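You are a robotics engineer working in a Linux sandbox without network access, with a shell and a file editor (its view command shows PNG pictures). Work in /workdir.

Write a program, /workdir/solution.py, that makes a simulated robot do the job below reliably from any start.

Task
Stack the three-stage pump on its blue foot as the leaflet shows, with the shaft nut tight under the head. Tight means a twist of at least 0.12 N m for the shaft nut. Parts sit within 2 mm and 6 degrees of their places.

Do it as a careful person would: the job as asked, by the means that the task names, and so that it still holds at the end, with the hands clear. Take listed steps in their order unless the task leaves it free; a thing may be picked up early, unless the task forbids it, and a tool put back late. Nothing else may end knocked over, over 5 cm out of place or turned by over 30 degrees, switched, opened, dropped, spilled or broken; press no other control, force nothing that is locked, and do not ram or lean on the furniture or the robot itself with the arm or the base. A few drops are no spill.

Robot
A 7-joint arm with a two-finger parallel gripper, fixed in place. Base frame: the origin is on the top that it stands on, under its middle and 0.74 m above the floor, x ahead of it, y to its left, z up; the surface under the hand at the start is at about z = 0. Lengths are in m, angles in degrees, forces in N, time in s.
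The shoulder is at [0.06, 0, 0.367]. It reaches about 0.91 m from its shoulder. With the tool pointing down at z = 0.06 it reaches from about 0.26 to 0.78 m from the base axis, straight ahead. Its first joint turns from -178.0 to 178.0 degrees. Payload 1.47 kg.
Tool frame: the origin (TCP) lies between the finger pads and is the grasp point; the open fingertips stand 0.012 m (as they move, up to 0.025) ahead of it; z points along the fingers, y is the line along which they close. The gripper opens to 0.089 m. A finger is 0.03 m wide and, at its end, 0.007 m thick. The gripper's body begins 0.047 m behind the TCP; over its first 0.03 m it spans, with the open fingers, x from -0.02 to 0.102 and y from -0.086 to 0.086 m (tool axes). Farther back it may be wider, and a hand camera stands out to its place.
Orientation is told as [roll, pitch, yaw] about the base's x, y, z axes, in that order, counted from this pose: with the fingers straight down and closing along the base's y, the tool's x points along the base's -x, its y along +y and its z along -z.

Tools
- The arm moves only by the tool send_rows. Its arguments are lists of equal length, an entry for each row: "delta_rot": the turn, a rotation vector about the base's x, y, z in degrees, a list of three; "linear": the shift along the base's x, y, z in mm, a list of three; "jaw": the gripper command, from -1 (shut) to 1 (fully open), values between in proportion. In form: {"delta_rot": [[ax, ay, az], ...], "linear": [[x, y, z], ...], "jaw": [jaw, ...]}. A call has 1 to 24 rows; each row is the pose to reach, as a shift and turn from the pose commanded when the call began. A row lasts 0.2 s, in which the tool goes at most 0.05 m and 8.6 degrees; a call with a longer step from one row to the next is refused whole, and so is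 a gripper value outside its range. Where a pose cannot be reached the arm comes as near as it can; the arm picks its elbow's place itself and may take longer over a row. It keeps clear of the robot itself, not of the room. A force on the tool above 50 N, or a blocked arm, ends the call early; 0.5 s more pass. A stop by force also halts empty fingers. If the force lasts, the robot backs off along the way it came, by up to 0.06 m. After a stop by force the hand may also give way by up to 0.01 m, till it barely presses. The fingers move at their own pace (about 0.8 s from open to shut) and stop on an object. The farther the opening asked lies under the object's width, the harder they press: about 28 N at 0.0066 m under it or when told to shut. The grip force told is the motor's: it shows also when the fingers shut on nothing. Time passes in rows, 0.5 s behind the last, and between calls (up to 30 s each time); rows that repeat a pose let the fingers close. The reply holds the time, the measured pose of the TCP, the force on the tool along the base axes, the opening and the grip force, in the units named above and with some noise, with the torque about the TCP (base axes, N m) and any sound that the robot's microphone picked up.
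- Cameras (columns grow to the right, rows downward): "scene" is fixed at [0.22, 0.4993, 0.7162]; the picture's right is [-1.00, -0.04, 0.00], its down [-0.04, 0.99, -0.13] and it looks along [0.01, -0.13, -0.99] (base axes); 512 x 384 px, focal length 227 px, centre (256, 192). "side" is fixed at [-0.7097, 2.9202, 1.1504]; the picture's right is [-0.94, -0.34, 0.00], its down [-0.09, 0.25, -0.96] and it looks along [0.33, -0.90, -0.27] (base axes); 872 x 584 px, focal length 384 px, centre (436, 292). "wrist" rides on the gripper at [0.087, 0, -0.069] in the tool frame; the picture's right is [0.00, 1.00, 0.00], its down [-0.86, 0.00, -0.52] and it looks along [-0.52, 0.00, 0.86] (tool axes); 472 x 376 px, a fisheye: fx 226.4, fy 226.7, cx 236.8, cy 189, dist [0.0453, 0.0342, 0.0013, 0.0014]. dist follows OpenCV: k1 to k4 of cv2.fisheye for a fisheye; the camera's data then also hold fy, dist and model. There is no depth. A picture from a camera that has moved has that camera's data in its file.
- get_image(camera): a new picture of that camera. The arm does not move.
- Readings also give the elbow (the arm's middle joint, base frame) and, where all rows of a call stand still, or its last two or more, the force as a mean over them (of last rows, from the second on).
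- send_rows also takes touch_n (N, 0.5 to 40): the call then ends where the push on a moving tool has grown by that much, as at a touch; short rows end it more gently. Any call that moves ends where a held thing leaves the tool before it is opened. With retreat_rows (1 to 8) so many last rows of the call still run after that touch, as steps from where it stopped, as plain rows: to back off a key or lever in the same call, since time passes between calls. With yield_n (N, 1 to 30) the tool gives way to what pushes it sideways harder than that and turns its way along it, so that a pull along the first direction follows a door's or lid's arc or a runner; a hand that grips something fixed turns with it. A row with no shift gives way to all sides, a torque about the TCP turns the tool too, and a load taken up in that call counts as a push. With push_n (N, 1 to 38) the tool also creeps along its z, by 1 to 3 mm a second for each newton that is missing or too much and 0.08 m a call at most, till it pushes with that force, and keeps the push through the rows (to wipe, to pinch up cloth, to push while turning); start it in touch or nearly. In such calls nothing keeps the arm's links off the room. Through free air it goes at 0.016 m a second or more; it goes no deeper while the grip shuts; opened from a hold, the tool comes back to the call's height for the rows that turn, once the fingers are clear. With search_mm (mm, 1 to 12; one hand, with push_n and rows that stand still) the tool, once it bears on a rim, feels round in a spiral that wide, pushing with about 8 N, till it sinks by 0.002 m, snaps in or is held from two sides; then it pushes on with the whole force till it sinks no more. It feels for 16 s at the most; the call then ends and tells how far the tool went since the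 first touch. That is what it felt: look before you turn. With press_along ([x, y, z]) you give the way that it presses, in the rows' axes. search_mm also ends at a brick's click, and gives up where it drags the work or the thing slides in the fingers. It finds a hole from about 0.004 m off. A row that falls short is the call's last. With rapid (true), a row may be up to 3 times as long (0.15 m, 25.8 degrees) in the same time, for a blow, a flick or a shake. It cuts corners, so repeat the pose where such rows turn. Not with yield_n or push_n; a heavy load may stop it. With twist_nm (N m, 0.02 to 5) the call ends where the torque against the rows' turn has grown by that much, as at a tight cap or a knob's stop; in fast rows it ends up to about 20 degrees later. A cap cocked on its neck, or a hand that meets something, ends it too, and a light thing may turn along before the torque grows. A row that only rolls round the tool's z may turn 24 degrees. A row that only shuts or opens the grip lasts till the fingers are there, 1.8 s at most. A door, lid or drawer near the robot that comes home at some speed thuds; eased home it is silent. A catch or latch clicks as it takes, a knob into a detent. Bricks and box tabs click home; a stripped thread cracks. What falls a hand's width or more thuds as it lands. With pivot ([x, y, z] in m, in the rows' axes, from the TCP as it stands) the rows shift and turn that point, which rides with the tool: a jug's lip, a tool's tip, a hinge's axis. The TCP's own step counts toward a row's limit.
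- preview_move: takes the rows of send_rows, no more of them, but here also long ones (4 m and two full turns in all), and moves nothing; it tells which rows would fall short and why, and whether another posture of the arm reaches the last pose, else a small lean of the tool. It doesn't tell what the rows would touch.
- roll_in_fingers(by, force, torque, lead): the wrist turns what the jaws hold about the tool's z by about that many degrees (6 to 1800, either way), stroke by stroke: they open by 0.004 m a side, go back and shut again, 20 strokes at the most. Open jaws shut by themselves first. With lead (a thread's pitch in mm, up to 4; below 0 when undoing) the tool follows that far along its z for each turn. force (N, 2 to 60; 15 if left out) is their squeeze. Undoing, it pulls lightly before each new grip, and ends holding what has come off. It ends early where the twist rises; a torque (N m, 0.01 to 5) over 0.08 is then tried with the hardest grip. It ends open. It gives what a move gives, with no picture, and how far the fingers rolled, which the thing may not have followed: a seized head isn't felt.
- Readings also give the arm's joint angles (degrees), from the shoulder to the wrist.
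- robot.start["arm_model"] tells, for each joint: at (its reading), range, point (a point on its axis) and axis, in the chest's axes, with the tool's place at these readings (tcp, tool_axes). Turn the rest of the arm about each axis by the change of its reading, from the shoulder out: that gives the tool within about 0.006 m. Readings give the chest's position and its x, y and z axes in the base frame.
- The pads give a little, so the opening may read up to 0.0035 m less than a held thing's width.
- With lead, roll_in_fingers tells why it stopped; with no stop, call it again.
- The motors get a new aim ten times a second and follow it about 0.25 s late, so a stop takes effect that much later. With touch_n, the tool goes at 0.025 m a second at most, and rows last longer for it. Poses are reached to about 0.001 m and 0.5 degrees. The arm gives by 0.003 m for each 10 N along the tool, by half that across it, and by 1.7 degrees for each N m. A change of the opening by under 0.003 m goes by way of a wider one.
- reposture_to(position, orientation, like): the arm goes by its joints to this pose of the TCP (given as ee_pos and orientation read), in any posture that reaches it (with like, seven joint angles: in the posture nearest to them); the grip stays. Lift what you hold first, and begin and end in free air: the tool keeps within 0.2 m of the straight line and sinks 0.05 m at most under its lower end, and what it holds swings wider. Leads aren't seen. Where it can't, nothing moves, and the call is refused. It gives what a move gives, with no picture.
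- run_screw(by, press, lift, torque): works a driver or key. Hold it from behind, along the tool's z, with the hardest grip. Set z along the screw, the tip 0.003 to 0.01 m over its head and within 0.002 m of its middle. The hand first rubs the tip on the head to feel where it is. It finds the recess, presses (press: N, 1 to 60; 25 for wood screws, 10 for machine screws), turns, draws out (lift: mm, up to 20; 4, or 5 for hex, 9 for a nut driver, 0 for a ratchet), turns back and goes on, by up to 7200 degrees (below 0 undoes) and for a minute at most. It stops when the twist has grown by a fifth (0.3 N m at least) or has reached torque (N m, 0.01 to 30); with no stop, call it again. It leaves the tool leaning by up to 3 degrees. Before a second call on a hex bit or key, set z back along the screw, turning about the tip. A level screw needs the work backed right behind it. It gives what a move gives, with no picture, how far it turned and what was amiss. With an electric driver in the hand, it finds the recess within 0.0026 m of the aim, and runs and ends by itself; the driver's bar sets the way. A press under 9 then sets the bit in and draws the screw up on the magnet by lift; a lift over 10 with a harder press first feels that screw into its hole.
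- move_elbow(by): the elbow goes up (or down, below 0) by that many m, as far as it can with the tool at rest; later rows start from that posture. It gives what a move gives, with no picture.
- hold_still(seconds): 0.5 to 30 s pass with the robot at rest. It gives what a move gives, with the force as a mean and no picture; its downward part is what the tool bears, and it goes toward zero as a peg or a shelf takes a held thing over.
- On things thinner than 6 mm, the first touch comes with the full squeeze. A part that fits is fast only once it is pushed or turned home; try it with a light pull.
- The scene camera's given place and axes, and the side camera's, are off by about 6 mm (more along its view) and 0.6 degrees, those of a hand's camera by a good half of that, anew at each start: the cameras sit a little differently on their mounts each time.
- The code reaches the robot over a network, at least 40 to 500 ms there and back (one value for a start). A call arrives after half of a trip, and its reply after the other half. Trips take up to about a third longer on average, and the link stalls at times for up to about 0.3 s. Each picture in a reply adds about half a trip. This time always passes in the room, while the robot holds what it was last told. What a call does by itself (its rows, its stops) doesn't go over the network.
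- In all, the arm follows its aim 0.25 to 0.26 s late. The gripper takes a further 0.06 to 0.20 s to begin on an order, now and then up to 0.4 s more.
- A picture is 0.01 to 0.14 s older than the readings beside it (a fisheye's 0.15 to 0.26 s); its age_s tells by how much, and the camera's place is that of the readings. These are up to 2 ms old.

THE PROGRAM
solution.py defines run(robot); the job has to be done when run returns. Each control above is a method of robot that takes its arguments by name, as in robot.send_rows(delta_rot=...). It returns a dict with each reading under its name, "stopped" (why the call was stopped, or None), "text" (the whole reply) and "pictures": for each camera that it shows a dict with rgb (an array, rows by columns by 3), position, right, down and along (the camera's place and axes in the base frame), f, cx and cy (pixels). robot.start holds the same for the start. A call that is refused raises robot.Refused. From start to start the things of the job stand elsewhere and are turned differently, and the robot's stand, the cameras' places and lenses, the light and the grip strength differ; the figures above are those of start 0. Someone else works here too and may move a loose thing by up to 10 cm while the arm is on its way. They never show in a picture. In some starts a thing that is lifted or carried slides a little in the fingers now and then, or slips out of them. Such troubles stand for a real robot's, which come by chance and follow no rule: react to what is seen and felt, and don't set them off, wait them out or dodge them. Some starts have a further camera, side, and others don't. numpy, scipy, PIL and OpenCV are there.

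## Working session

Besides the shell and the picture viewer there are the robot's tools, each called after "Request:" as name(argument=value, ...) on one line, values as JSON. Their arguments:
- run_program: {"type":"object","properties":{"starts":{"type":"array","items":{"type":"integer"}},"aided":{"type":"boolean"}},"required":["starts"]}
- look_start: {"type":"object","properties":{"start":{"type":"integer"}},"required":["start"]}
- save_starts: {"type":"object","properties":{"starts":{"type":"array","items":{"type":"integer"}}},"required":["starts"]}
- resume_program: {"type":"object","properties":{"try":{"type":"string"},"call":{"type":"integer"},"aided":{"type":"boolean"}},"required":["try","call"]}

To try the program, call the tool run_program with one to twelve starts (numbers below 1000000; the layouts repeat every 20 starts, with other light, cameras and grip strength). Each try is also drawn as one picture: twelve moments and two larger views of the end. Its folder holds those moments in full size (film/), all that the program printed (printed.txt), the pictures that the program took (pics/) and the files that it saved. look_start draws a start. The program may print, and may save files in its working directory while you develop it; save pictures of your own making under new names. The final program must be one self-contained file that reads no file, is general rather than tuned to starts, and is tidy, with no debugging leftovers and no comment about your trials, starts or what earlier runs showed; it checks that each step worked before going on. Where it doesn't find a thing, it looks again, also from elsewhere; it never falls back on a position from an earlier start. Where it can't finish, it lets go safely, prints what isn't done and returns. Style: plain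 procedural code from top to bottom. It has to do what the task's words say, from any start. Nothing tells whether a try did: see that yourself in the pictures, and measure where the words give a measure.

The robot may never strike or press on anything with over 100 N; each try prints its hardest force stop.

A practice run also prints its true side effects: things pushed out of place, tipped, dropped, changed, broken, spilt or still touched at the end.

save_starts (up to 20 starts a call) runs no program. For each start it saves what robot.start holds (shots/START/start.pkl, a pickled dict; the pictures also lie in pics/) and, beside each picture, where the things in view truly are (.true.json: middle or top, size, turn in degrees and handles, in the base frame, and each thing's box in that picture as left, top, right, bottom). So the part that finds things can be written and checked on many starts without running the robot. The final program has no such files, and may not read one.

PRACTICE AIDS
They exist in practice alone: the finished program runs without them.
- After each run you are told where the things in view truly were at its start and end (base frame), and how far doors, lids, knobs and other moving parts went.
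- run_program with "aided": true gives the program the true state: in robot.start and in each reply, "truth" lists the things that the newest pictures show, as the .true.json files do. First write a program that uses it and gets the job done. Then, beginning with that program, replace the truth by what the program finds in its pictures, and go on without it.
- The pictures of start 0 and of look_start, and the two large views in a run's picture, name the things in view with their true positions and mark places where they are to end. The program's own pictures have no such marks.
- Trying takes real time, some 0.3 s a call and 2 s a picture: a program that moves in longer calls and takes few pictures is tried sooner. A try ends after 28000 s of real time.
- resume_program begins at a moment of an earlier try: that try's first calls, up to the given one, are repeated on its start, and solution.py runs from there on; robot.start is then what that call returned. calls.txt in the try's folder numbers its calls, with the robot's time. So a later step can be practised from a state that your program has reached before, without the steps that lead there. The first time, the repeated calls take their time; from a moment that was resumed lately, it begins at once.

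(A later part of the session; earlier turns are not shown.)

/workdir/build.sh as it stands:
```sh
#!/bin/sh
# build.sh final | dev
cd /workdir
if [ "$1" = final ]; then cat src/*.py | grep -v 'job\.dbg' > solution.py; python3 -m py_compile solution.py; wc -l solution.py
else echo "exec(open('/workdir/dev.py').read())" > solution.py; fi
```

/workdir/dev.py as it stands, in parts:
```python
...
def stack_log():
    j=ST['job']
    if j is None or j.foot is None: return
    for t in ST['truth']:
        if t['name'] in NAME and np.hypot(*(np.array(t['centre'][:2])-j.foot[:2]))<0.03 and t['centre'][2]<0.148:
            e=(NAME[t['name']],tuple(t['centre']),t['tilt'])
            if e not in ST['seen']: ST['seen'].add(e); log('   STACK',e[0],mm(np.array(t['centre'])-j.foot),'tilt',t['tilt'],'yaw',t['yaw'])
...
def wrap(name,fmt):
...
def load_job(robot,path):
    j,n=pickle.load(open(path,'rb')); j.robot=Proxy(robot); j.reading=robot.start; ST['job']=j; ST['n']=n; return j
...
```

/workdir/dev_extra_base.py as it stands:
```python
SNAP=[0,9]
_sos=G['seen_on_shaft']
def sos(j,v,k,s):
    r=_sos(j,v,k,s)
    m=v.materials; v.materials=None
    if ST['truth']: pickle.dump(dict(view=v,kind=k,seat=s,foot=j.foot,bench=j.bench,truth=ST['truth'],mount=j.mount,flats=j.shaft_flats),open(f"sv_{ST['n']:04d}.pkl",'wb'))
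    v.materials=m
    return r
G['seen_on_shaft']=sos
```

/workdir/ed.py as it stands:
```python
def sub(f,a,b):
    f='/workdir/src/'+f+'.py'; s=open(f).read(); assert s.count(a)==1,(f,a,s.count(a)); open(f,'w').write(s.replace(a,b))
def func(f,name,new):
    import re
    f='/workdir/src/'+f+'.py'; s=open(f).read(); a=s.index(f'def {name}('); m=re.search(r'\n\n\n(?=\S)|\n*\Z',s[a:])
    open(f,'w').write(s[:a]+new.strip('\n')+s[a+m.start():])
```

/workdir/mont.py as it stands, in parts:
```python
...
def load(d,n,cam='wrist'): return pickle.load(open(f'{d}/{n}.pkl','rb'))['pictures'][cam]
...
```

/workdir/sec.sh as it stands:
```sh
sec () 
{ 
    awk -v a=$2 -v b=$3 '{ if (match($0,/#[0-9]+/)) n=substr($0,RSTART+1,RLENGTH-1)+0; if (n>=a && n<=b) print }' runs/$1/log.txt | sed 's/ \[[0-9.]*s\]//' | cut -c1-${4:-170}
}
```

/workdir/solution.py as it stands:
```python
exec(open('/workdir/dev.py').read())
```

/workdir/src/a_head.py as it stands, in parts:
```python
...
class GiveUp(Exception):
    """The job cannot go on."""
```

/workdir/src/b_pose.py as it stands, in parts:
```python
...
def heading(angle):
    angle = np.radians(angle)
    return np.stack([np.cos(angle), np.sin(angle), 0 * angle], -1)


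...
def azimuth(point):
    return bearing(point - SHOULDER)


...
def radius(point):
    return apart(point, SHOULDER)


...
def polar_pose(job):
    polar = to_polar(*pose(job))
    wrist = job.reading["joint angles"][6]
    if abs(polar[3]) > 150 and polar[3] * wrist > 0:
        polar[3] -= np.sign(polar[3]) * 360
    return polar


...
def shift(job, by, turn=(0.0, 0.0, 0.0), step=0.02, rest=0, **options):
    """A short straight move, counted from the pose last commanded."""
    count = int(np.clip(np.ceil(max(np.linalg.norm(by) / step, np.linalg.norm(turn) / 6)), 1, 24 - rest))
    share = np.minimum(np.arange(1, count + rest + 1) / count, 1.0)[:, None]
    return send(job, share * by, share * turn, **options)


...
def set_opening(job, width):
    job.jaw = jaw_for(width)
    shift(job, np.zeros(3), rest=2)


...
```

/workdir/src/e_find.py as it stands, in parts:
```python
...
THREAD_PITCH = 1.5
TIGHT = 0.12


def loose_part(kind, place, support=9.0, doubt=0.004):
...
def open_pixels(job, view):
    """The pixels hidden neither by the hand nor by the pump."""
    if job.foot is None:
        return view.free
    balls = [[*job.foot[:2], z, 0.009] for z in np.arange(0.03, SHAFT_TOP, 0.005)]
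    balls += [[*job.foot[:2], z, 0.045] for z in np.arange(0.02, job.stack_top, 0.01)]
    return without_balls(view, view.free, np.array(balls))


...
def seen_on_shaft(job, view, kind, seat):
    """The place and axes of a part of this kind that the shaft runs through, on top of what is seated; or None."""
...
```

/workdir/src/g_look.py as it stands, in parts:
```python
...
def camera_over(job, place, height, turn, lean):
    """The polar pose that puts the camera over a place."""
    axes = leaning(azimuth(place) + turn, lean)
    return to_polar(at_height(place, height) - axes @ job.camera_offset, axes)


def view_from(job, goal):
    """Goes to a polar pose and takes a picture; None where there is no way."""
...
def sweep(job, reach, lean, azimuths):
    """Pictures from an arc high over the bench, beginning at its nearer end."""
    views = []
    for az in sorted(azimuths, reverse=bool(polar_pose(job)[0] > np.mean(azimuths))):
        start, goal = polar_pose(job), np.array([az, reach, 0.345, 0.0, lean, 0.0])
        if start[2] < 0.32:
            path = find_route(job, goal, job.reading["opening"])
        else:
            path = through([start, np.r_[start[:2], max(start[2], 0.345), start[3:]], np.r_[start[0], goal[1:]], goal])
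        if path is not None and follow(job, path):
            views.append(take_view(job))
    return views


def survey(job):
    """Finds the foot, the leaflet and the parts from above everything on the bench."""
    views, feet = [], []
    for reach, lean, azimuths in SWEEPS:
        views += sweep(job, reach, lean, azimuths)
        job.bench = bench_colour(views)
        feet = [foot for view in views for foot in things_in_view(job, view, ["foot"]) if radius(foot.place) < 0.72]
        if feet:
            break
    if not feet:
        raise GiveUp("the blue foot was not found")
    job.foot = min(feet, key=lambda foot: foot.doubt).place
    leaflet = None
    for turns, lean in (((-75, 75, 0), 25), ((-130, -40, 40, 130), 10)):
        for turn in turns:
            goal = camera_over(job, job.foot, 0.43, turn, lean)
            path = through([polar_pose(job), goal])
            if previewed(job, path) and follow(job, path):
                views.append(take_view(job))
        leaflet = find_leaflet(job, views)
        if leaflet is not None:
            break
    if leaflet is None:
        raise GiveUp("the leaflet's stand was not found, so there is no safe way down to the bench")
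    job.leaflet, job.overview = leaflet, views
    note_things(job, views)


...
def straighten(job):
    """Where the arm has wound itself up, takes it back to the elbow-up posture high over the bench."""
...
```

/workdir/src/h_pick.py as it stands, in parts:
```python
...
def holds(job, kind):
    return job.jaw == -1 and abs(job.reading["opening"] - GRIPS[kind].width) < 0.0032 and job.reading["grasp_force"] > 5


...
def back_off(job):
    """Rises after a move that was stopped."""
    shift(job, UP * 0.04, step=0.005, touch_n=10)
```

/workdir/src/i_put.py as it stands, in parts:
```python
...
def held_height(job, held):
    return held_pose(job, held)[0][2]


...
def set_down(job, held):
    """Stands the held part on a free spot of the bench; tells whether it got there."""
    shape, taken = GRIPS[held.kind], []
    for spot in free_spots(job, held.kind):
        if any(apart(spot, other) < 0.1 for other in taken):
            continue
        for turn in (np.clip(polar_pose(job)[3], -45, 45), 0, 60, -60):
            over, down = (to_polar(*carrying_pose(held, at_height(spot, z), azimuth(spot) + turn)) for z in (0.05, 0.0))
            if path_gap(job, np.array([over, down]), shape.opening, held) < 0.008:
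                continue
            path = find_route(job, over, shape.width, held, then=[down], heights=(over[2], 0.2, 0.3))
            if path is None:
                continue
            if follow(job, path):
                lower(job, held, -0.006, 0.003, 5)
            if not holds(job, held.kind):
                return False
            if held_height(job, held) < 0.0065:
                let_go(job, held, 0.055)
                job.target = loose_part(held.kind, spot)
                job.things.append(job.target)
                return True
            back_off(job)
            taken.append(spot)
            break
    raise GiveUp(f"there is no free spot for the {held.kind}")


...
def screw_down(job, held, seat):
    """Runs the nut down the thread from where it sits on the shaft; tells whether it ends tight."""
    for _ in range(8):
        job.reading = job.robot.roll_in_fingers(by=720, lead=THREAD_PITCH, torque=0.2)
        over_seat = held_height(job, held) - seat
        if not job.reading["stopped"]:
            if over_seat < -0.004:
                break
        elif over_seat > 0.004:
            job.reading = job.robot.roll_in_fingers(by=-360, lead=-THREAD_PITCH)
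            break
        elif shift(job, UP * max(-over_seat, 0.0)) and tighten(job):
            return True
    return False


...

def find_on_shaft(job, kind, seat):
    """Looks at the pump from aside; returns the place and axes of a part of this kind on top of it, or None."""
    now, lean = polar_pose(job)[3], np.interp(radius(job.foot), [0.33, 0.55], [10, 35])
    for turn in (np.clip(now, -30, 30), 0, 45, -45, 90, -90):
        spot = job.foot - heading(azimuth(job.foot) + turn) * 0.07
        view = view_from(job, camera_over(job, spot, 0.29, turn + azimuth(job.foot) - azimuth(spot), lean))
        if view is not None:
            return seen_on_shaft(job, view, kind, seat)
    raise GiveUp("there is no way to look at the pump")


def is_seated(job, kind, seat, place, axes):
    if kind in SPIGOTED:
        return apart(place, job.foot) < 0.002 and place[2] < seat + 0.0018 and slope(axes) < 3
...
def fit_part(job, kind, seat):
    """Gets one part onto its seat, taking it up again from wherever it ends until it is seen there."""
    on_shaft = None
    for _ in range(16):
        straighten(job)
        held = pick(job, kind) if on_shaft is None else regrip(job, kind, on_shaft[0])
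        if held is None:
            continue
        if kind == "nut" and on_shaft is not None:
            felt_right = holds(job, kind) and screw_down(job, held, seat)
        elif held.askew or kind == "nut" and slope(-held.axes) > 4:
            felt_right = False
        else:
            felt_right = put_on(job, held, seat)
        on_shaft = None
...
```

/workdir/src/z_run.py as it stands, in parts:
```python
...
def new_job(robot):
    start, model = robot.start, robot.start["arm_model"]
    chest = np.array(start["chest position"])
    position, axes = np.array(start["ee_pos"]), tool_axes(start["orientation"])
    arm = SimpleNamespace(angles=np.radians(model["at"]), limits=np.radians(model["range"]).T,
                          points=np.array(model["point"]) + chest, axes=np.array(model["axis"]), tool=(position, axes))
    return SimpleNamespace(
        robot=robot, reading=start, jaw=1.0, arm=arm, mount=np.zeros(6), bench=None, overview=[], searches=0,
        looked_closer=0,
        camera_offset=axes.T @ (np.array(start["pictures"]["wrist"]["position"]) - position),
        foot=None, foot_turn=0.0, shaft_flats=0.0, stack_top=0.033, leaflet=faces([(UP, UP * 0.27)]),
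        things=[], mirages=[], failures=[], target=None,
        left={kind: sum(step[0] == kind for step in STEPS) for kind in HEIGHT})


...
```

```bash
cd /workdir; cat > /tmp/e1.py <<'EOF'
from ed import *
func('i_put','tighten','''def twist_borne(job, readings):
    return np.mean([job.robot.hold_still(seconds=0.5)["moment"][2] for _ in range(readings)])


def tighten(job):
    """Works the seated nut on with the hardest grip till it forces the fingers apart; returns the twist it bears."""
    width, twists = GRIPS["nut"].width, []
    set_opening(job, 0.0)
    for _ in range(18):
        if job.reading["opening"] > width + 0.0014 and twist_borne(job, 4) > 0.06:
            break
        if not shift(job, np.zeros(3), -UP * 5.0):
            return 0.0
    while job.reading["opening"] > width + 0.001 and len(twists) < (3 if max(twists, default=0) > TIGHT + 0.02 else 6):
        shift(job, np.zeros(3), UP * (job.reading["opening"] - width - 0.0008) / NUT_SPREAD)
        twists.append(twist_borne(job, 10))
        for _ in range(4):
            if shift(job, np.zeros(3), -UP * 4.0) and job.reading["opening"] > width + 0.0014:
                break
    job.dbg = twists + [job.reading["opening"] * 1000]
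    return max(twists, default=0.0)
''')
sub('i_put','''        elif shift(job, UP * max(-over_seat, 0.0)) and tighten(job):
            return True
''','''        elif shift(job, UP * max(-over_seat, 0.0)):
            twist = tighten(job)
            if twist > 0.75 * TIGHT:
                if twist < TIGHT:
                    print(f"The nut is as tight as the grip allows, but its twist reads only {twist:.2f} N m.")
                return True
''')
sub('e_find','TIGHT = 0.12\n','TIGHT = 0.12\nNUT_SPREAD = 0.00014  # how far the tight nut forces the fingers apart for each degree that they turn\n')
sub('g_look','''        if start[2] < 0.32:
''','''        if start[2] < 0.32 and job.foot is not None:
''')
EOF
python3 /tmp/e1.py; python3 - <<'EOF'
import pickle,glob,numpy as np
for f in sorted(glob.glob('/workdir/shots/*/start.pkl'),key=lambda f:int(f.split('/')[-2])):
    s=pickle.load(open(f,'rb')); print(f.split('/')[-2],s['ee_pos'],s['orientation'],s['joint angles'])
print(s['arm_model']['range'])
EOF
cat > dev_extra.py <<'EOF'
exec(open('/workdir/dev_extra_base.py').read())
def RUN(robot):
    j=load_job(robot,'/workdir/runs/029_start401/snap_9.pkl'); j.jaw=-0.3
    print(j.reading['joint angles'],G['polar_pose'](j))
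    for n in ('arm_passes','previewed','path_gap','find_route'): wrap(n,lambda r,*a,**k:(r if np.ndim(r)==0 else len(r)))
    print(G['find_on_shaft'](j,'nut',0.119))
EOF
tail -4 runs/029_start401/calls.txt
```

```text
0 [0.1213, 0.4087, 0.3719] [0.0, 0.0, 0.0] [76.7, -12.3, 4.3, 122.5, 1.0, 69.8, -99.4]
1 [0.2248, -0.3313, 0.4109] [0.0, 0.0, 0.0] [-68.7, -21.3, 4.3, 124.2, 1.6, 77.1, 114.9]
2 [0.4248, 0.3068, 0.4053] [0.0, 0.0, 0.0] [34.1, -0.6, 6.0, 104.7, 0.1, 75.8, -140.0]
3 [0.4154, 0.2041, 0.3616] [0.0, 0.0, 0.0] [60.6, -14.4, -28.0, 124.5, -7.2, 68.5, -144.0]
4 [0.2363, 0.3478, 0.3732] [0.0, 0.0, 0.0] [56.0, -16.9, 6.3, 126.5, 2.0, 70.3, -118.6]
5 [0.4022, 0.3257, 0.3345] [0.0, 0.0, 0.0] [37.4, 0.3, 6.2, 115.3, 0.0, 64.3, -136.4]
6 [0.4802, 0.0007, 0.4058] [0.0, 0.0, 0.0] [85.5, -39.8, -63.8, 113.8, -35.1, 87.0, -149.8]
7 [0.4502, -0.1076, 0.4013] [0.0, 0.0, 0.0] [-43.7, -16.1, 24.8, 119.6, 6.9, 75.1, 158.5]
8 [0.4602, 0.0493, 0.3503] [0.0, 0.0, -0.1] [89.7, -44.4, -64.7, 124.4, -39.8, 81.0, -139.3]
9 [0.237, 0.4685, 0.375] [0.0, 0.0, 0.0] [62.3, 4.5, 7.3, 103.7, -0.6, 71.8, -110.2]
10 [0.4059, -0.2222, 0.37] [0.0, 0.0, 0.0] [-55.2, -13.5, 20.5, 123.1, 5.0, 69.7, 143.0]
11 [0.4121, -0.305, 0.3601] [0.0, 0.0, 0.1] [-43.4, -1.8, 2.5, 113.6, 0.1, 68.3, 139.0]
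12 [0.1602, 0.3658, 0.3471] [0.0, 0.0, 0.0] [68.1, -18.2, 5.9, 132.0, 2.0, 66.2, -107.1]
13 [0.4623, 0.0502, 0.4206] [0.0, 0.0, 0.0] [86.6, -37.7, -58.9, 114.5, -31.6, 87.7, -144.6]
14 [0.3929, 0.0655, 0.3616] [0.0, 0.0, 0.0] [71.0, -42.6, -46.5, 134.9, -29.9, 79.1, -140.6]
15 [0.1928, 0.4672, 0.3448] [0.0, 0.0, 0.0] [67.9, 2.4, 6.4, 111.2, -0.3, 66.4, -105.6]
16 [0.4545, -0.088, 0.3359] [0.0, 0.0, 0.0] [-99.6, -50.8, 66.7, 125.2, 45.8, 83.4, 129.4]
17 [0.381, -0.0908, 0.4055] [0.0, 0.0, 0.0] [-84.7, -49.5, 46.5, 128.3, 33.5, 90.4, 129.9]
18 [0.2303, 0.4593, 0.3856] [0.0, 0.0, 0.0] [64.1, 2.2, 5.7, 104.8, -0.2, 73.1, -110.2]
19 [0.4316, 0.02, 0.3634] [0.0, -0.1, 0.0] [81.1, -49.2, -57.7, 128.0, -40.0, 85.2, -140.8]
[[-175.0, 175.0], [-116.0, 118.0], [-175.0, 175.0], [-3.0, 181.0], [-175.0, 175.0], [-95.0, 178.0], [-175.0, 175.0]]
549 982.3 s hold_still
550 983.8 s send_rows
551 985.7 s send_rows
552 988.1 s send_rows
```

Request:
save_starts(starts=[400,405,412,413,414,415,416,417,418,419,420,421,422,423,424,425])

```text
shots/400: start.pkl, pics/000_scene.true.json, pics/000_wrist.true.json, pics/000_side.true.json
shots/405: start.pkl, pics/000_scene.true.json, pics/000_wrist.true.json, pics/000_side.true.json
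shots/412: start.pkl, pics/000_scene.true.json, pics/000_wrist.true.json, pics/000_side.true.json
shots/413: start.pkl, pics/000_scene.true.json, pics/000_wrist.true.json, pics/000_side.true.json
shots/414: start.pkl, pics/000_scene.true.json, pics/000_wrist.true.json, pics/000_side.true.json
shots/415: start.pkl, pics/000_scene.true.json, pics/000_wrist.true.json, pics/000_side.true.json
shots/416: start.pkl, pics/000_scene.true.json, pics/000_wrist.true.json, pics/000_side.true.json
shots/417: start.pkl, pics/000_scene.true.json, pics/000_wrist.true.json, pics/000_side.true.json
shots/418: start.pkl, pics/000_scene.true.json, pics/000_wrist.true.json, pics/000_side.true.json
shots/419: start.pkl, pics/000_scene.true.json, pics/000_wrist.true.json, pics/000_side.true.json
shots/420: start.pkl, pics/000_scene.true.json, pics/000_wrist.true.json, pics/000_side.true.json
shots/421: start.pkl, pics/000_scene.true.json, pics/000_wrist.true.json, pics/000_side.true.json
shots/422: start.pkl, pics/000_scene.true.json, pics/000_wrist.true.json, pics/000_side.true.json
shots/423: start.pkl, pics/000_scene.true.json, pics/000_wrist.true.json, pics/000_side.true.json
shots/424: start.pkl, pics/000_scene.true.json, pics/000_wrist.true.json, pics/000_side.true.json
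shots/425: start.pkl, pics/000_scene.true.json, pics/000_wrist.true.json, pics/000_side.true.json
```

```bash
cd /workdir; python3 - <<'EOF'
import pickle,glob,numpy as np
for f in sorted(glob.glob('/workdir/shots/4??/start.pkl'),key=lambda f:int(f.split('/')[-2])):
    s=pickle.load(open(f,'rb')); print(f.split('/')[-2],s['ee_pos'],s['orientation'],s['joint angles'],s['opening'])
EOF
```

```text
400 [0.3145, 0.3591, 0.3197] [0.0, 0.0, 0.0] [47.9, -5.1, 6.6, 123.8, 0.7, 61.2, -125.8] 0.0889
405 [0.428, 0.0362, 0.3124] [0.0, 0.0, 0.0] [78.5, -43.7, -60.9, 135.3, -38.9, 73.9, -141.3] 0.0889
412 [0.4042, 0.3488, 0.3442] [0.0, 0.0, 0.0] [38.3, 3.3, 7.2, 110.2, -0.5, 66.5, -134.3] 0.0888
413 [0.445, 0.1278, 0.3277] [0.0, 0.0, 0.0] [94.8, -34.7, -65.2, 127.7, -33.0, 71.7, -134.3] 0.0889
414 [0.3649, -0.2442, 0.3527] [0.0, 0.0, 0.0] [-52.9, -16.6, 12.9, 129.3, 4.0, 66.9, 137.8] 0.0888
415 [0.4424, 0.1366, 0.3268] [0.0, 0.0, 0.0] [95.4, -33.7, -65.0, 127.8, -32.1, 71.0, -133.8] 0.0888
416 [0.3964, 0.358, 0.3583] [0.0, 0.0, -0.1] [41.2, 3.0, 5.8, 108.2, -0.3, 68.8, -132.9] 0.0888
417 [0.404, -0.3455, 0.3499] [0.0, 0.0, 0.0] [-42.3, 2.6, -2.9, 110.1, 0.1, 67.3, 134.7] 0.0887
418 [0.1082, 0.3454, 0.3832] [0.0, 0.0, 0.0] [74.0, -25.4, 6.7, 131.9, 3.0, 73.4, -100.8] 0.0887
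419 [0.4818, -0.0895, 0.4123] [0.0, 0.0, 0.0] [-60.6, -13.4, 43.5, 112.8, 9.4, 77.1, 160.0] 0.089
420 [0.4572, -0.074, 0.3895] [0.0, 0.0, 0.0] [-96.5, -47.2, 61.8, 118.6, 40.3, 88.8, 134.2] 0.0889
421 [0.379, -0.1273, 0.4152] [0.0, 0.0, 0.0] [-29.1, -26.6, 5.8, 127.7, 2.7, 78.8, 155.6] 0.089
422 [0.4511, -0.0274, 0.3165] [0.0, 0.0, 0.0] [-97.5, 55.2, 113.2, 129.3, -49.4, 83.6, -143.2] 0.0888
423 [0.3184, 0.3981, 0.3158] [0.0, 0.0, 0.0] [51.0, 1.7, 6.0, 116.9, -0.2, 61.4, -122.8] 0.0888
424 [0.418, 0.1982, 0.3364] [0.0, 0.0, 0.0] [61.6, -13.7, -30.3, 127.8, -7.6, 64.3, -144.7] 0.0889
425 [0.3642, 0.1441, 0.3549] [0.0, 0.0, 0.0] [63.2, -32.5, -31.5, 137.5, -17.2, 71.9, -138.6] 0.0888
```

Request:
resume_program(try="029_start401", call=551, aided=true)

```text
start 401: the program crashed; ended at 986 s after 0 calls; force stops 0; side effects: none; picture: runs/032_start401/film.png
truly, at the start (base frame, m): shaft spacer middle [0.311, -0.272, 0.008], turned -7.0 degrees; stage chamber middle [0.16, -0.548, 0.019], turned 90.0 degrees; stage impeller middle [0.381, -0.375, 0.008], turned 83.0 degrees; shaft spacer middle [0.301, -0.468, 0.008], turned -143.0 degrees; stage chamber middle [0.2, -0.759, 0.019], turned -98.0 degrees; stage impeller middle [0.156, -0.437, 0.008], turned -73.0 degrees; shaft spacer middle [0.362, -0.215, 0.008], turned 111.0 degrees; stage chamber middle [0.339, -0.626, 0.019], turned 106.0 degrees; stage impeller middle [0.331, 0.092, 0.008], turned -92.0 degrees; pump head middle [0.219, 0.03, 0.019], turned 82.0 degrees; shaft nut middle [0.358, -0.502, 0.008], turned -133.0 degrees; leaflet middle [-0.045, -0.458, 0.133], turned 93.0 degrees
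truly, at the end (base frame, m): stage chamber middle [0.27, -0.365, 0.047], turned 99.0 degrees; stage chamber middle [0.271, -0.366, 0.111], turned -78.0 degrees; stage chamber middle [0.271, -0.365, 0.079], turned 110.0 degrees; stage impeller middle [0.27, -0.365, 0.111], turned -150.0 degrees; pump head middle [0.219, 0.03, 0.019], turned 82.0 degrees; shaft nut middle [0.27, -0.365, 0.126], turned -179.0 degrees; leaflet middle [-0.045, -0.458, 0.133], turned 93.0 degrees
[21.9, 63.1, -90.7, 132.0, 68.9, 73.2, 175.5] [-59.95125472   0.42097981   0.1787     137.45125472   0.3
   0.        ]
Traceback (most recent call last):
  File "<string>", line 98, in run
  File "<string>", line 6, in RUN
  File "all.py", line 1379, in find_on_shaft
    raise GiveUp("there is no way to look at the pump")
sol.GiveUp: there is no way to look at the pump
```

```bash
cd /workdir; cat > /tmp/e2.py <<'EOF'
from ed import *
sub('b_pose','''    if abs(polar[3]) > 150 and polar[3] * wrist > 0:
        polar[3] -= np.sign(polar[3]) * 360
''','''    polar[3] = wrap(polar[3] + wrist) - wrist  # counted on past half a circle where the wrist is wound that far
''')
sub('g_look','''        if start[2] < 0.32 and job.foot is not None:
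''','''        if start[2] < 0.28:
''')
sub('e_find','''    if job.foot is None:
        return view.free
''','')
sub('z_run','foot=None,','foot=SHOULDER,')
sub('z_run','''        survey(job)
''','''        straighten(job)
        survey(job)
''')
func('i_put','find_on_shaft','''def find_on_shaft(job, kind, seat):
    """Looks at the pump from aside; returns the place and axes of a part of this kind on top of it, or None."""
    usual = np.interp(radius(job.foot), [0.33, 0.55], [10, 35])
    for lean, height in ((usual, 0.29), (15, 0.33)):
        for turn in (np.clip(polar_pose(job)[3], -30, 30), 0, 45, -45, 90, -90):
            spot = job.foot - heading(azimuth(job.foot) + turn) * 0.07
            view = view_from(job, camera_over(job, spot, height, turn + azimuth(job.foot) - azimuth(spot), lean))
            if view is not None:
                return seen_on_shaft(job, view, kind, seat)
        back_off(job)
        straighten(job)
    raise GiveUp("there is no way to look at the pump")
''')
EOF
python3 /tmp/e2.py; grep -n "foot is" src/*.py dev.py; sed -i 's/j.foot is None/j.overview==[]/' dev.py; . ./sec.sh; sec 029_start401 96 135 230
```

```text
dev.py:30:    if j is None or j.foot is None: return
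#96 t150 pick off [-23.6, 42.8, 40.2] centre [160.1, -548.9, 69.0] tiltvec [-0.1, -0.1] flats 0.6 w 0.0074
#97 t150 low_route True
#97 t150 plan_placing (0, 12)
   reckoned [270.5, -365.1, 166.1]
#100 t154 check_held (True, 1.03, 'off [-28.2, 42.7, 39.7] centre [269.2, -361.6, 163.6] tiltvec [1.3, 1.3] flats 19.7 w 0.0053', 'TRUE [269.0, -363.0, 162.0] yaw 105.0 tilt 3')
#103 t157 settle ([-0.7, 0.7, 0.4], [-0.0, -0.2, -0.1])
#104 t162 lower (True, 'for', 37.0, [-0.9, 0.9, 37.4])
#105 t163 settle ([0.1, -0.0, -0.2], [0.2, 0.2, 0.3])
    #106 row 5: TOUCHo [] [305.1, -341.6, 84.3] [0.1, 1.5, -1.4] 0.0053
#106 t165 lower (False, 'for', 25.0, [0.2, -0.5, 34.7])
#107 t170 wriggle ([0.4, 0.4, 30.9], [1.1, 3.0, 3.4])
   STACK chamber [-0.6, -1.1, 49.0] tilt 2 yaw 105.0
   reckoned [271.1, -364.5, 49.9]
#109 t172 check_held (True, 0.88, 'off [-28.1, 43.5, 39.9] centre [271.0, -364.9, 49.9] tiltvec [1.5, 0.3] flats 20.2 w 0.0053', 'TRUE [270.0, -366.0, 49.0] yaw 105.0 tilt 2')
#109 t172 settle ([-0.1, -0.1, 0.0], [0.0, 0.0, 0.0])
#109 t172 slide_on (False, [0.028, (-60.006)])
#110 t177 plan_placing None
#110 t177 put_on (False, [0.028])
    #113 row 18: TOUCH [] [510.0, -265.5, 55.7] [0.7, -0.7, -1.1] 0.004
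#113 t185 lower (False, 'for', -6.0, [215.2, 66.0, 5.0])
#115 t188 set_down (True, [])
#116 t188 plan_grip ('chamber', [486.0, -298.3], 'r', (0.52), 'turn', 0, (40, -1), 2)
#119 t191 inspect (True, 'chamber', [1.19], None, [485.7, -299.9], None, 'TRUE [486.0, -300.0, 19.0] yaw 123.0 tilt 0', [-35.9, 35.0, 11.3, 143.0, 16.7, -39.0, -10.9])
#121 t194 settle ([0.6, 0.3, 0.6], [0.2, -0.1, 0.3])
#122 t197 settle ([0.0, -0.5, -0.1], [0.1, -0.1, 0.2])
#124 t200 pick off [-24.7, 42.8, 39.6] centre [485.5, -300.4, 70.0] tiltvec [0.2, 0.3] flats 59.9 w 0.0069
#125 t200 low_route True
#125 t200 plan_placing (0, 13)
   reckoned [270.3, -363.6, 165.0]
#128 t205 check_held (True, 1.02, 'off [-23.9, 42.4, 39.4] centre [271.5, -363.7, 165.6] tiltvec [1.2, 0.5] flats 34.3 w 0.0069', 'TRUE [271.0, -364.0, 166.0] yaw 98.0 tilt 1')
#131 t208 settle ([-0.6, 0.1, 0.1], [-0.0, -0.1, 0.0])
#132 t213 lower (True, 'for', 37.0, [-0.1, -0.8, 37.5])
#135 t216 settle ([-0.7, -0.2, -0.6], [-0.0, -0.1, 0.0])
```

```bash
cd /workdir; grep -n "nut" runs/029_start410/log.txt | head -3 | cut -c1-80; . ./sec.sh; sec 029_start410 345 400 230
```

```text
2:#50 t66 measure_foot [5.0s] ([399.8, 67.7, 0.0], (45.08), [1.82, 0.08, 2.98, 0
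212:#354 t542 plan_grip [0.0s] ('nut', [604.1, 71.0], 'r', (0.55), 'turn', 0, (0
213:#357 t546 inspect [0.3s] (True, 'nut', [0.75, 0.36], None, [603.9, 68.9], (2
#350 t532 seen_on_shaft (True, 'impeller', True, [0.76, 1.0], [0.0, 0.1, -1.0], (1.4), [([-0.8, -0.7, -0.0], 0, 19.0)])
#350 t532 fit_part (False, ['impeller', 0.103])
SNAP 9 call 350
    #353 reposture_to {'position': [0.5095124392060844, 0.020941991285365814, 0.42], 'orientation': [0.0, 0.0, -177.33261944452101], 'like': [2.667380555478983, -5, 0, 110, 0, 75, 0]} {'stopped': None, 'ee_pos': [0.51, 0.0209, 0.4
#354 t542 plan_grip ('nut', [604.1, 71.0], 'r', (0.55), 'turn', 0, (0, 0), 12)
#357 t546 inspect (True, 'nut', [0.75, 0.36], None, [603.9, 68.9], (2.6), 'TRUE [603.0, 68.0, 8.0] yaw -179.0 tilt 0', [5.9, 38.1, 1.7, 109.2, -1.5, 32.8, 0.8])
#357 t546 pick None
#358 t546 plan_grip ('nut', [603.9, 68.9], 'r', (0.55), 'turn', 25, (0, 0), 4)
#361 t549 inspect (True, 'nut', [0.85, 0.41], None, [603.9, 69.3], (1.2), 'TRUE [603.0, 68.0, 8.0] yaw -179.0 tilt 0', [1.1, 38.2, 6.2, 109.1, -7.6, 33.1, -20.1])
#363 t552 settle ([0.4, -0.0, 0.6], [0.0, 0.0, 0.1])
#366 t556 settle ([-0.4, 0.7, -0.5], [0.0, 0.0, 0.1])
#368 t559 pick off [0.0, 0.0, 27.6] centre [604.0, 69.4, 57.3] tiltvec [0.1, -0.1] flats 1.2 w 0.0167
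#369 t559 low_route True
#369 t559 plan_placing (0, 11)
#374 t565 settle ([0.5, -0.2, 0.1], [0.1, 0.1, -0.1])
    #375 row 6: TOUCHo [] [400.7, 67.6, 161.8] [-0.3, 0.2, 0.4] 0.0167
#375 t567 lower (False, 'for', 124.0, [1.1, -0.1, 134.2])
#376 t572 wriggle ([1.1, -0.0, 134.2], [2.9, -2.4, 3.2])
#377 t578 wriggle ([1.1, -0.0, 134.2], [3.9, -2.0, 3.7])
#377 t578 start_nut (False, [(11.275)])
#377 t578 put_on (False, [0.119])
    #381 row 16: TOUCH [] [465.5, -108.3, 34.2] [0.1, 0.1, 0.1] 0.0167
#381 t586 lower (False, 'for', -6.0, [65.7, -176.2, 6.6])
    #382 row 8: the held thing left the tool; the commanded pose is now the measured one [] [464.1, -108.0, 72.6] [-0.3, 0.7, 0.2] 0.0002
#382 t589 back_off (False, [])
    #385 row 20: TOUCH [] [562.8, -134.7, 24.3] [-0.7, -0.3, 0.0] 0.0002
#385 t595 lower (False, 'for', -6.0, [163.0, -202.6, -3.3])
#385 t595 set_down (False, [])
#391 t604 look_near [('nut', 0.462, -0.106, 0.6), ([0.464, -0.108, 0.008], 0)]
#392 t604 plan_grip ('nut', [462.4, -106.4], 'r', (0.42), 'turn', 0, (0, 0), 8)
#395 t607 inspect (True, 'nut', [1.05, 0.42], None, [465.1, -107.1], (13.6), 'TRUE [464.0, -108.0, 8.0] yaw 135.0 tilt 0', [-9.2, 22.0, -5.0, 139.7, 5.8, 18.5, -4.4])
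#397 t610 settle ([0.3, -0.1, -0.2], [0.0, 0.0, -0.1])
#399 t613 settle ([0.4, -0.1, 0.1], [0.0, 0.0, -0.1])
```

```bash
cd /workdir; cat > /tmp/e3.py <<'EOF'
from ed import *
sub('i_put','''            if held_height(job, held) < 0.0065:
''','''            if held_height(job, held) < 0.012:
''')
sub('i_put','''            back_off(job)
            taken.append(spot)
''','''            back_off(job)
            if not holds(job, held.kind):
                return False
            taken.append(spot)
''')
EOF
python3 /tmp/e3.py; cp dev_extra_base.py dev_extra.py; ./build.sh final; ./build.sh dev; python3 -m pyflakes --version 2>/dev/null
```

```text
1472 solution.py
```

Request:
run_program(starts=[400,401,405,412,413,414,415,416,417,418,419,422], aided=true)

```text
start 400: the program ran to its end; ended at 912 s after 486 calls; force stops 0; side effects: none; picture: runs/033_start400/film.png
truly, at the start (base frame, m): shaft spacer middle [0.441, 0.343, 0.008], turned -147.0 degrees; stage chamber middle [0.149, 0.392, 0.019], turned -137.0 degrees; stage impeller middle [0.484, 0.272, 0.008], turned 98.0 degrees; shaft spacer middle [0.348, 0.634, 0.008], turned 90.0 degrees; stage chamber middle [0.475, 0.578, 0.019], turned 128.0 degrees; stage impeller middle [0.278, -0.054, 0.008], turned -73.0 degrees; shaft spacer middle [0.404, 0.4, 0.008], turned 31.0 degrees; stage chamber middle [0.31, 0.408, 0.019], turned -153.0 degrees; stage impeller middle [0.457, 0.152, 0.008], turned -159.0 degrees; pump head middle [0.192, 0.127, 0.019], turned 67.0 degrees; shaft nut middle [0.362, -0.077, 0.008], turned -78.0 degrees; leaflet middle [0.648, 0.286, 0.133], turned -92.0 degrees
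truly, at the end (base frame, m): stage chamber middle [0.331, 0.265, 0.079], turned -171.0 degrees; stage impeller middle [0.33, 0.265, 0.047], turned 89.0 degrees; stage chamber middle [0.33, 0.265, 0.111], turned 117.0 degrees; stage impeller middle [0.33, 0.265, 0.111], turned -96.0 degrees; stage chamber middle [0.33, 0.265, 0.047], turned -169.0 degrees; stage impeller middle [0.33, 0.265, 0.079], turned -155.0 degrees; pump head middle [0.33, 0.265, 0.143], turned -8.0 degrees; shaft nut middle [0.33, 0.265, 0.126], turned -82.0 degrees; leaflet middle [0.648, 0.286, 0.133], turned -92.0 degrees
calls 486 previews 59

start 401: the program ran to its end; ended at 914 s after 516 calls; force stops 0; side effects: none; picture: runs/033_start401/film.png
truly, at the start (base frame, m): shaft spacer middle [0.311, -0.272, 0.008], turned -7.0 degrees; stage chamber middle [0.16, -0.548, 0.019], turned 90.0 degrees; stage impeller middle [0.381, -0.375, 0.008], turned 83.0 degrees; shaft spacer middle [0.301, -0.468, 0.008], turned -143.0 degrees; stage chamber middle [0.2, -0.759, 0.019], turned -98.0 degrees; stage impeller middle [0.156, -0.437, 0.008], turned -73.0 degrees; shaft spacer middle [0.362, -0.215, 0.008], turned 111.0 degrees; stage chamber middle [0.339, -0.626, 0.019], turned 106.0 degrees; stage impeller middle [0.331, 0.092, 0.008], turned -92.0 degrees; pump head middle [0.219, 0.03, 0.019], turned 82.0 degrees; shaft nut middle [0.358, -0.502, 0.008], turned -133.0 degrees; leaflet middle [-0.045, -0.458, 0.133], turned 93.0 degrees
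truly, at the end (base frame, m): stage chamber middle [0.27, -0.365, 0.047], turned 108.0 degrees; stage impeller middle [0.27, -0.365, 0.079], turned 85.0 degrees; stage chamber middle [0.27, -0.365, 0.111], turned -78.0 degrees; stage impeller middle [0.27, -0.365, 0.047], turned -28.0 degrees; stage chamber middle [0.27, -0.366, 0.079], turned 113.0 degrees; stage impeller middle [0.27, -0.365, 0.111], turned -152.0 degrees; pump head middle [0.271, -0.365, 0.143], turned -78.0 degrees; shaft nut middle [0.27, -0.365, 0.126], turned 177.0 degrees; leaflet middle [-0.038, -0.48, 0.133], turned 94.0 degrees
calls 516 previews 66

start 405: the program ran to its end; ended at 899 s after 488 calls; force stops 0; side effects: none; picture: runs/033_start405/film.png
truly, at the start (base frame, m): shaft spacer middle [0.553, 0.28, 0.008], turned -36.0 degrees; stage chamber middle [0.238, 0.275, 0.019], turned -155.0 degrees; stage impeller middle [0.486, 0.147, 0.008], turned -106.0 degrees; shaft spacer middle [0.418, 0.463, 0.008], turned -91.0 degrees; stage chamber middle [0.034, 0.303, 0.019], turned 73.0 degrees; stage impeller middle [0.742, 0.397, 0.008], turned 157.0 degrees; shaft spacer middle [0.482, 0.219, 0.008], turned -166.0 degrees; stage chamber middle [0.363, 0.17, 0.019], turned 88.0 degrees; stage impeller middle [0.564, 0.448, 0.008], turned -98.0 degrees; pump head middle [0.779, 0.168, 0.019], turned -85.0 degrees; shaft nut middle [0.346, 0.433, 0.008], turned -147.0 degrees
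truly, at the end (base frame, m): stage chamber middle [0.435, 0.329, 0.079], turned -169.0 degrees; stage chamber middle [0.435, 0.33, 0.111], turned -23.0 degrees; stage impeller middle [0.435, 0.33, 0.111], turned 179.0 degrees; stage chamber middle [0.435, 0.33, 0.047], turned 101.0 degrees; pump head middle [0.436, 0.33, 0.143], turned -58.0 degrees; shaft nut middle [0.435, 0.33, 0.126], turned 156.0 degrees; leaflet middle [0.391, 0.645, 0.133], turned 1.0 degrees
calls 488 previews 56

start 412: the program ran to its end; ended at 868 s after 478 calls; force stops 0; side effects: none; picture: runs/033_start412/film.png
truly, at the start (base frame, m): shaft spacer middle [0.357, 0.112, 0.008], turned 92.0 degrees; stage chamber middle [0.242, 0.455, 0.019], turned -179.0 degrees; stage impeller middle [0.501, 0.47, 0.008], turned -92.0 degrees; shaft spacer middle [0.37, 0.206, 0.008], turned 31.0 degrees; stage chamber middle [0.104, 0.437, 0.019], turned 147.0 degrees; stage impeller middle [0.759, 0.391, 0.008], turned 95.0 degrees; shaft spacer middle [0.204, 0.164, 0.008], turned 114.0 degrees; stage chamber middle [0.108, 0.251, 0.019], turned 27.0 degrees; stage impeller middle [0.626, 0.347, 0.008], turned 133.0 degrees; pump head middle [0.785, 0.24, 0.019], turned -137.0 degrees; shaft nut middle [0.249, 0.369, 0.008], turned -79.0 degrees; leaflet middle [0.41, 0.641, 0.133], turned -2.0 degrees
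truly, at the end (base frame, m): stage chamber middle [0.385, 0.33, 0.047], turned 151.0 degrees; stage chamber middle [0.386, 0.329, 0.079], turned 108.0 degrees; stage impeller middle [0.385, 0.33, 0.111], turned 118.0 degrees; stage chamber middle [0.386, 0.329, 0.111], turned 67.0 degrees; pump head middle [0.386, 0.329, 0.143], turned -106.0 degrees; shaft nut middle [0.385, 0.33, 0.126], turned -138.0 degrees; leaflet middle [0.41, 0.641, 0.133], turned -2.0 degrees
calls 478 previews 58

start 413: the program ran to its end; ended at 832 s after 471 calls; force stops 0; side effects: none; picture: runs/033_start413/film.png
truly, at the start (base frame, m): shaft spacer middle [0.609, 0.33, 0.008], turned -11.0 degrees; stage chamber middle [0.389, 0.357, 0.019], turned -180.0 degrees; stage impeller middle [0.687, 0.314, 0.008], turned -102.0 degrees; shaft spacer middle [0.563, 0.325, 0.008], turned 23.0 degrees; stage chamber middle [0.267, 0.221, 0.019], turned 39.0 degrees; stage impeller middle [0.74, 0.075, 0.008], turned 118.0 degrees; shaft spacer middle [0.609, 0.209, 0.008], turned 144.0 degrees; stage chamber middle [0.289, 0.029, 0.019], turned 132.0 degrees; stage impeller middle [0.48, 0.007, 0.008], turned 64.0 degrees; pump head middle [0.874, 0.141, 0.019], turned -77.0 degrees; shaft nut middle [0.597, 0.281, 0.008], turned -10.0 degrees
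truly, at the end (base frame, m): stage chamber middle [0.485, 0.23, 0.047], turned 159.0 degrees; stage chamber middle [0.485, 0.23, 0.079], turned 20.0 degrees; stage impeller middle [0.485, 0.23, 0.111], turned 117.0 degrees; stage chamber middle [0.485, 0.23, 0.111], turned 110.0 degrees; pump head middle [0.485, 0.229, 0.143], turned -58.0 degrees; shaft nut middle [0.485, 0.23, 0.126], turned -35.0 degrees; leaflet middle [0.578, 0.539, 0.133], turned -4.0 degrees
calls 471 previews 54

start 414: the program ran to its end; ended at 1004 s after 461 calls; force stops 0; side effects: none; picture: runs/033_start414/film.png
truly, at the start (base frame, m): shaft spacer middle [0.193, -0.192, 0.008], turned -83.0 degrees; stage chamber middle [0.465, 0.018, 0.019], turned 75.0 degrees; stage impeller middle [0.606, -0.083, 0.008], turned -114.0 degrees; shaft spacer middle [0.347, -0.101, 0.008], turned 129.0 degrees; stage chamber middle [0.193, 0.103, 0.019], turned 162.0 degrees; stage impeller middle [0.765, -0.362, 0.008], turned -45.0 degrees; shaft spacer middle [0.306, -0.225, 0.008], turned -133.0 degrees; stage chamber middle [0.242, -0.046, 0.019], turned -15.0 degrees; stage impeller middle [0.747, -0.189, 0.008], turned 106.0 degrees; pump head middle [0.652, -0.435, 0.019], turned -13.0 degrees; shaft nut middle [0.553, -0.393, 0.008], turned 22.0 degrees
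truly, at the end (base frame, m): stage chamber middle [0.47, -0.145, 0.047], turned 54.0 degrees; stage chamber middle [0.47, -0.144, 0.111], turned 43.0 degrees; stage impeller middle [0.47, -0.145, 0.111], turned -48.0 degrees; stage chamber middle [0.47, -0.145, 0.079], turned 63.0 degrees; pump head middle [0.47, -0.144, 0.143], turned 5.0 degrees; shaft nut middle [0.47, -0.145, 0.126], turned 34.0 degrees; leaflet middle [0.651, 0.107, 0.133], turned -46.0 degrees
calls 461 previews 54

start 415: the program ran to its end; ended at 953 s after 561 calls; force stops 0; side effects: none; picture: runs/033_start415/film.png
truly, at the start (base frame, m): shaft spacer middle [0.288, 0.285, 0.008], turned 0.0 degrees; stage chamber middle [0.215, 0.385, 0.019], turned 111.0 degrees; stage impeller middle [0.342, 0.456, 0.008], turned -177.0 degrees; shaft spacer middle [0.454, 0.229, 0.008], turned 141.0 degrees; stage chamber middle [0.278, 0.109, 0.019], turned -31.0 degrees; stage impeller middle [0.59, 0.387, 0.008], turned -150.0 degrees; shaft spacer middle [0.49, 0.293, 0.008], turned -39.0 degrees; stage chamber middle [0.185, 0.243, 0.019], turned 5.0 degrees; stage impeller middle [0.557, 0.085, 0.008], turned 42.0 degrees; pump head middle [0.736, 0.355, 0.019], turned -113.0 degrees; shaft nut middle [0.784, 0.229, 0.008], turned 134.0 degrees
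truly, at the end (base frame, m): stage chamber middle [0.385, 0.33, 0.047], turned 87.0 degrees; stage impeller middle [0.385, 0.33, 0.047], turned 178.0 degrees; stage chamber middle [0.386, 0.33, 0.111], turned -78.0 degrees; stage chamber middle [0.386, 0.329, 0.079], turned -40.0 degrees; stage impeller middle [0.385, 0.33, 0.111], turned 57.0 degrees; pump head middle [0.385, 0.329, 0.143], turned -97.0 degrees; shaft nut middle [0.385, 0.33, 0.126], turned 93.0 degrees; leaflet middle [0.344, 0.629, 0.133], turned 0.0 degrees
calls 561 previews 70

start 416: the program ran to its end; ended at 888 s after 505 calls; force stops 0; side effects: none; picture: runs/033_start416/film.png
truly, at the start (base frame, m): shaft spacer middle [0.625, 0.394, 0.008], turned 126.0 degrees; stage chamber middle [0.699, 0.164, 0.019], turned 113.0 degrees; stage impeller middle [0.383, 0.109, 0.008], turned 116.0 degrees; shaft spacer middle [0.484, 0.117, 0.008], turned -18.0 degrees; stage chamber middle [0.806, 0.012, 0.019], turned -107.0 degrees; stage impeller middle [0.277, 0.459, 0.008], turned 99.0 degrees; shaft spacer middle [0.116, 0.294, 0.008], turned 54.0 degrees; stage chamber middle [0.774, 0.365, 0.019], turned 167.0 degrees; stage impeller middle [0.498, 0.381, 0.008], turned -29.0 degrees; pump head middle [0.268, 0.265, 0.019], turned -140.0 degrees; shaft nut middle [0.371, 0.292, 0.008], turned 111.0 degrees
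truly, at the end (base frame, m): stage chamber middle [0.515, 0.22, 0.111], turned 126.0 degrees; stage chamber middle [0.515, 0.22, 0.079], turned -67.0 degrees; stage impeller middle [0.515, 0.22, 0.111], turned 58.0 degrees; stage chamber middle [0.515, 0.22, 0.047], turned 166.0 degrees; pump head middle [0.515, 0.22, 0.143], turned -166.0 degrees; shaft nut middle [0.515, 0.22, 0.126], turned 82.0 degrees; leaflet middle [0.448, -0.066, 0.133], turned -176.0 degrees
calls 505 previews 60

start 417: the program ran to its end; ended at 885 s after 483 calls; force stops 0; side effects: none; picture: runs/033_start417/film.png
truly, at the start (base frame, m): shaft spacer middle [0.303, -0.127, 0.008], turned -134.0 degrees; stage chamber middle [0.361, 0.113, 0.019], turned 14.0 degrees; stage impeller middle [0.597, -0.034, 0.008], turned 177.0 degrees; shaft spacer middle [0.37, -0.194, 0.008], turned 85.0 degrees; stage chamber middle [0.239, 0.322, 0.019], turned 114.0 degrees; stage impeller middle [0.225, -0.188, 0.008], turned -93.0 degrees; shaft spacer middle [0.267, 0.012, 0.008], turned -111.0 degrees; stage chamber middle [0.225, 0.167, 0.019], turned -45.0 degrees; stage impeller middle [0.707, -0.105, 0.008], turned 67.0 degrees; pump head middle [0.749, -0.265, 0.019], turned -52.0 degrees; shaft nut middle [0.531, -0.085, 0.008], turned -93.0 degrees
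truly, at the end (base frame, m): stage chamber middle [0.435, -0.038, 0.047], turned -13.0 degrees; stage chamber middle [0.436, -0.038, 0.111], turned 44.0 degrees; stage impeller middle [0.435, -0.039, 0.111], turned 14.0 degrees; stage chamber middle [0.435, -0.038, 0.079], turned -140.0 degrees; pump head middle [0.436, -0.038, 0.143], turned -38.0 degrees; shaft nut middle [0.435, -0.039, 0.126], turned -69.0 degrees
calls 483 previews 70

start 418: the program ran to its end; ended at 901 s after 556 calls; force stops 0; side effects: none; picture: runs/033_start418/film.png
truly, at the start (base frame, m): shaft spacer middle [0.14, 0.226, 0.008], turned -153.0 degrees; stage chamber middle [0.268, 0.41, 0.019], turned 69.0 degrees; stage impeller middle [0.454, 0.37, 0.008], turned 109.0 degrees; shaft spacer middle [0.386, 0.098, 0.008], turned -70.0 degrees; stage chamber middle [0.074, 0.416, 0.019], turned 2.0 degrees; stage impeller middle [0.597, 0.357, 0.008], turned -33.0 degrees; shaft spacer middle [0.709, 0.381, 0.008], turned 71.0 degrees; stage chamber middle [-0.088, 0.367, 0.019], turned 135.0 degrees; stage impeller middle [0.556, 0.068, 0.008], turned -146.0 degrees; pump head middle [0.686, 0.111, 0.019], turned 116.0 degrees; shaft nut middle [0.491, 0.196, 0.008], turned 127.0 degrees; leaflet middle [0.342, 0.589, 0.133], turned 2.0 degrees
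truly, at the end (base frame, m): stage chamber middle [0.335, 0.28, 0.047], turned 51.0 degrees; stage impeller middle [0.335, 0.28, 0.047], turned 58.0 degrees; stage chamber middle [0.335, 0.279, 0.111], turned -60.0 degrees; stage chamber middle [0.335, 0.279, 0.079], turned 68.0 degrees; stage impeller middle [0.335, 0.28, 0.111], turned -121.0 degrees; pump head middle [0.335, 0.28, 0.143], turned 149.0 degrees; shaft nut middle [0.335, 0.28, 0.126], turned 103.0 degrees; leaflet middle [0.342, 0.589, 0.133], turned 2.0 degrees
calls 556 previews 82

start 419: the program ran to its end; ended at 978 s after 493 calls; force stops 0; side effects: none; picture: runs/033_start419/film.png
truly, at the start (base frame, m): shaft spacer middle [0.555, -0.166, 0.008], turned -138.0 degrees; stage chamber middle [0.392, -0.126, 0.019], turned 157.0 degrees; stage impeller middle [0.399, -0.48, 0.008], turned 1.0 degrees; shaft spacer middle [0.26, -0.226, 0.008], turned -155.0 degrees; stage chamber middle [0.402, 0.023, 0.019], turned 65.0 degrees; stage impeller middle [0.299, -0.698, 0.008], turned -94.0 degrees; shaft spacer middle [0.366, -0.574, 0.008], turned -45.0 degrees; stage chamber middle [0.193, -0.103, 0.019], turned -69.0 degrees; stage impeller middle [0.146, -0.412, 0.008], turned -117.0 degrees; pump head middle [0.176, -0.579, 0.019], turned -161.0 degrees; shaft nut middle [0.48, -0.381, 0.008], turned 71.0 degrees
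truly, at the end (base frame, m): stage chamber middle [0.33, -0.335, 0.047], turned 125.0 degrees; stage impeller middle [0.33, -0.335, 0.079], turned -33.0 degrees; stage chamber middle [0.331, -0.336, 0.079], turned 11.0 degrees; stage impeller middle [0.33, -0.335, 0.111], turned -93.0 degrees; stage chamber middle [0.33, -0.335, 0.111], turned 7.0 degrees; stage impeller middle [0.33, -0.335, 0.047], turned -92.0 degrees; pump head middle [0.33, -0.336, 0.143], turned -133.0 degrees; shaft nut middle [0.33, -0.335, 0.126], turned 3.0 degrees; leaflet middle [0.64, -0.417, 0.133], turned -89.0 degrees
calls 493 previews 60

start 422: the program ran to its end; ended at 870 s after 469 calls; force stops 0; side effects: none; picture: runs/033_start422/film.png
truly, at the start (base frame, m): shaft spacer middle [0.466, 0.015, 0.008], turned 20.0 degrees; stage chamber middle [0.49, 0.115, 0.019], turned -42.0 degrees; stage impeller middle [0.42, -0.275, 0.008], turned -76.0 degrees; shaft spacer middle [0.419, 0.048, 0.008], turned 122.0 degrees; stage chamber middle [0.417, 0.238, 0.019], turned 31.0 degrees; stage impeller middle [0.65, 0.009, 0.008], turned 1.0 degrees; shaft spacer middle [0.609, 0.091, 0.008], turned 30.0 degrees; stage chamber middle [0.284, -0.115, 0.019], turned 161.0 degrees; stage impeller middle [0.715, -0.102, 0.008], turned -149.0 degrees; pump head middle [0.6, -0.427, 0.019], turned 94.0 degrees; shaft nut middle [0.546, -0.261, 0.008], turned -98.0 degrees; leaflet middle [0.728, 0.177, 0.133], turned -47.0 degrees
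truly, at the end (base frame, m): stage chamber middle [0.541, -0.074, 0.047], turned -66.0 degrees; stage impeller middle [0.541, -0.074, 0.079], turned -49.0 degrees; stage chamber middle [0.541, -0.074, 0.079], turned -11.0 degrees; stage impeller middle [0.541, -0.074, 0.047], turned 14.0 degrees; stage chamber middle [0.541, -0.074, 0.111], turned -150.0 degrees; stage impeller middle [0.541, -0.074, 0.111], turned -166.0 degrees; pump head middle [0.541, -0.074, 0.143], turned 122.0 degrees; shaft nut middle [0.541, -0.074, 0.126], turned -135.0 degrees; leaflet middle [0.728, 0.177, 0.133], turned -47.0 degrees
calls 469 previews 65
```

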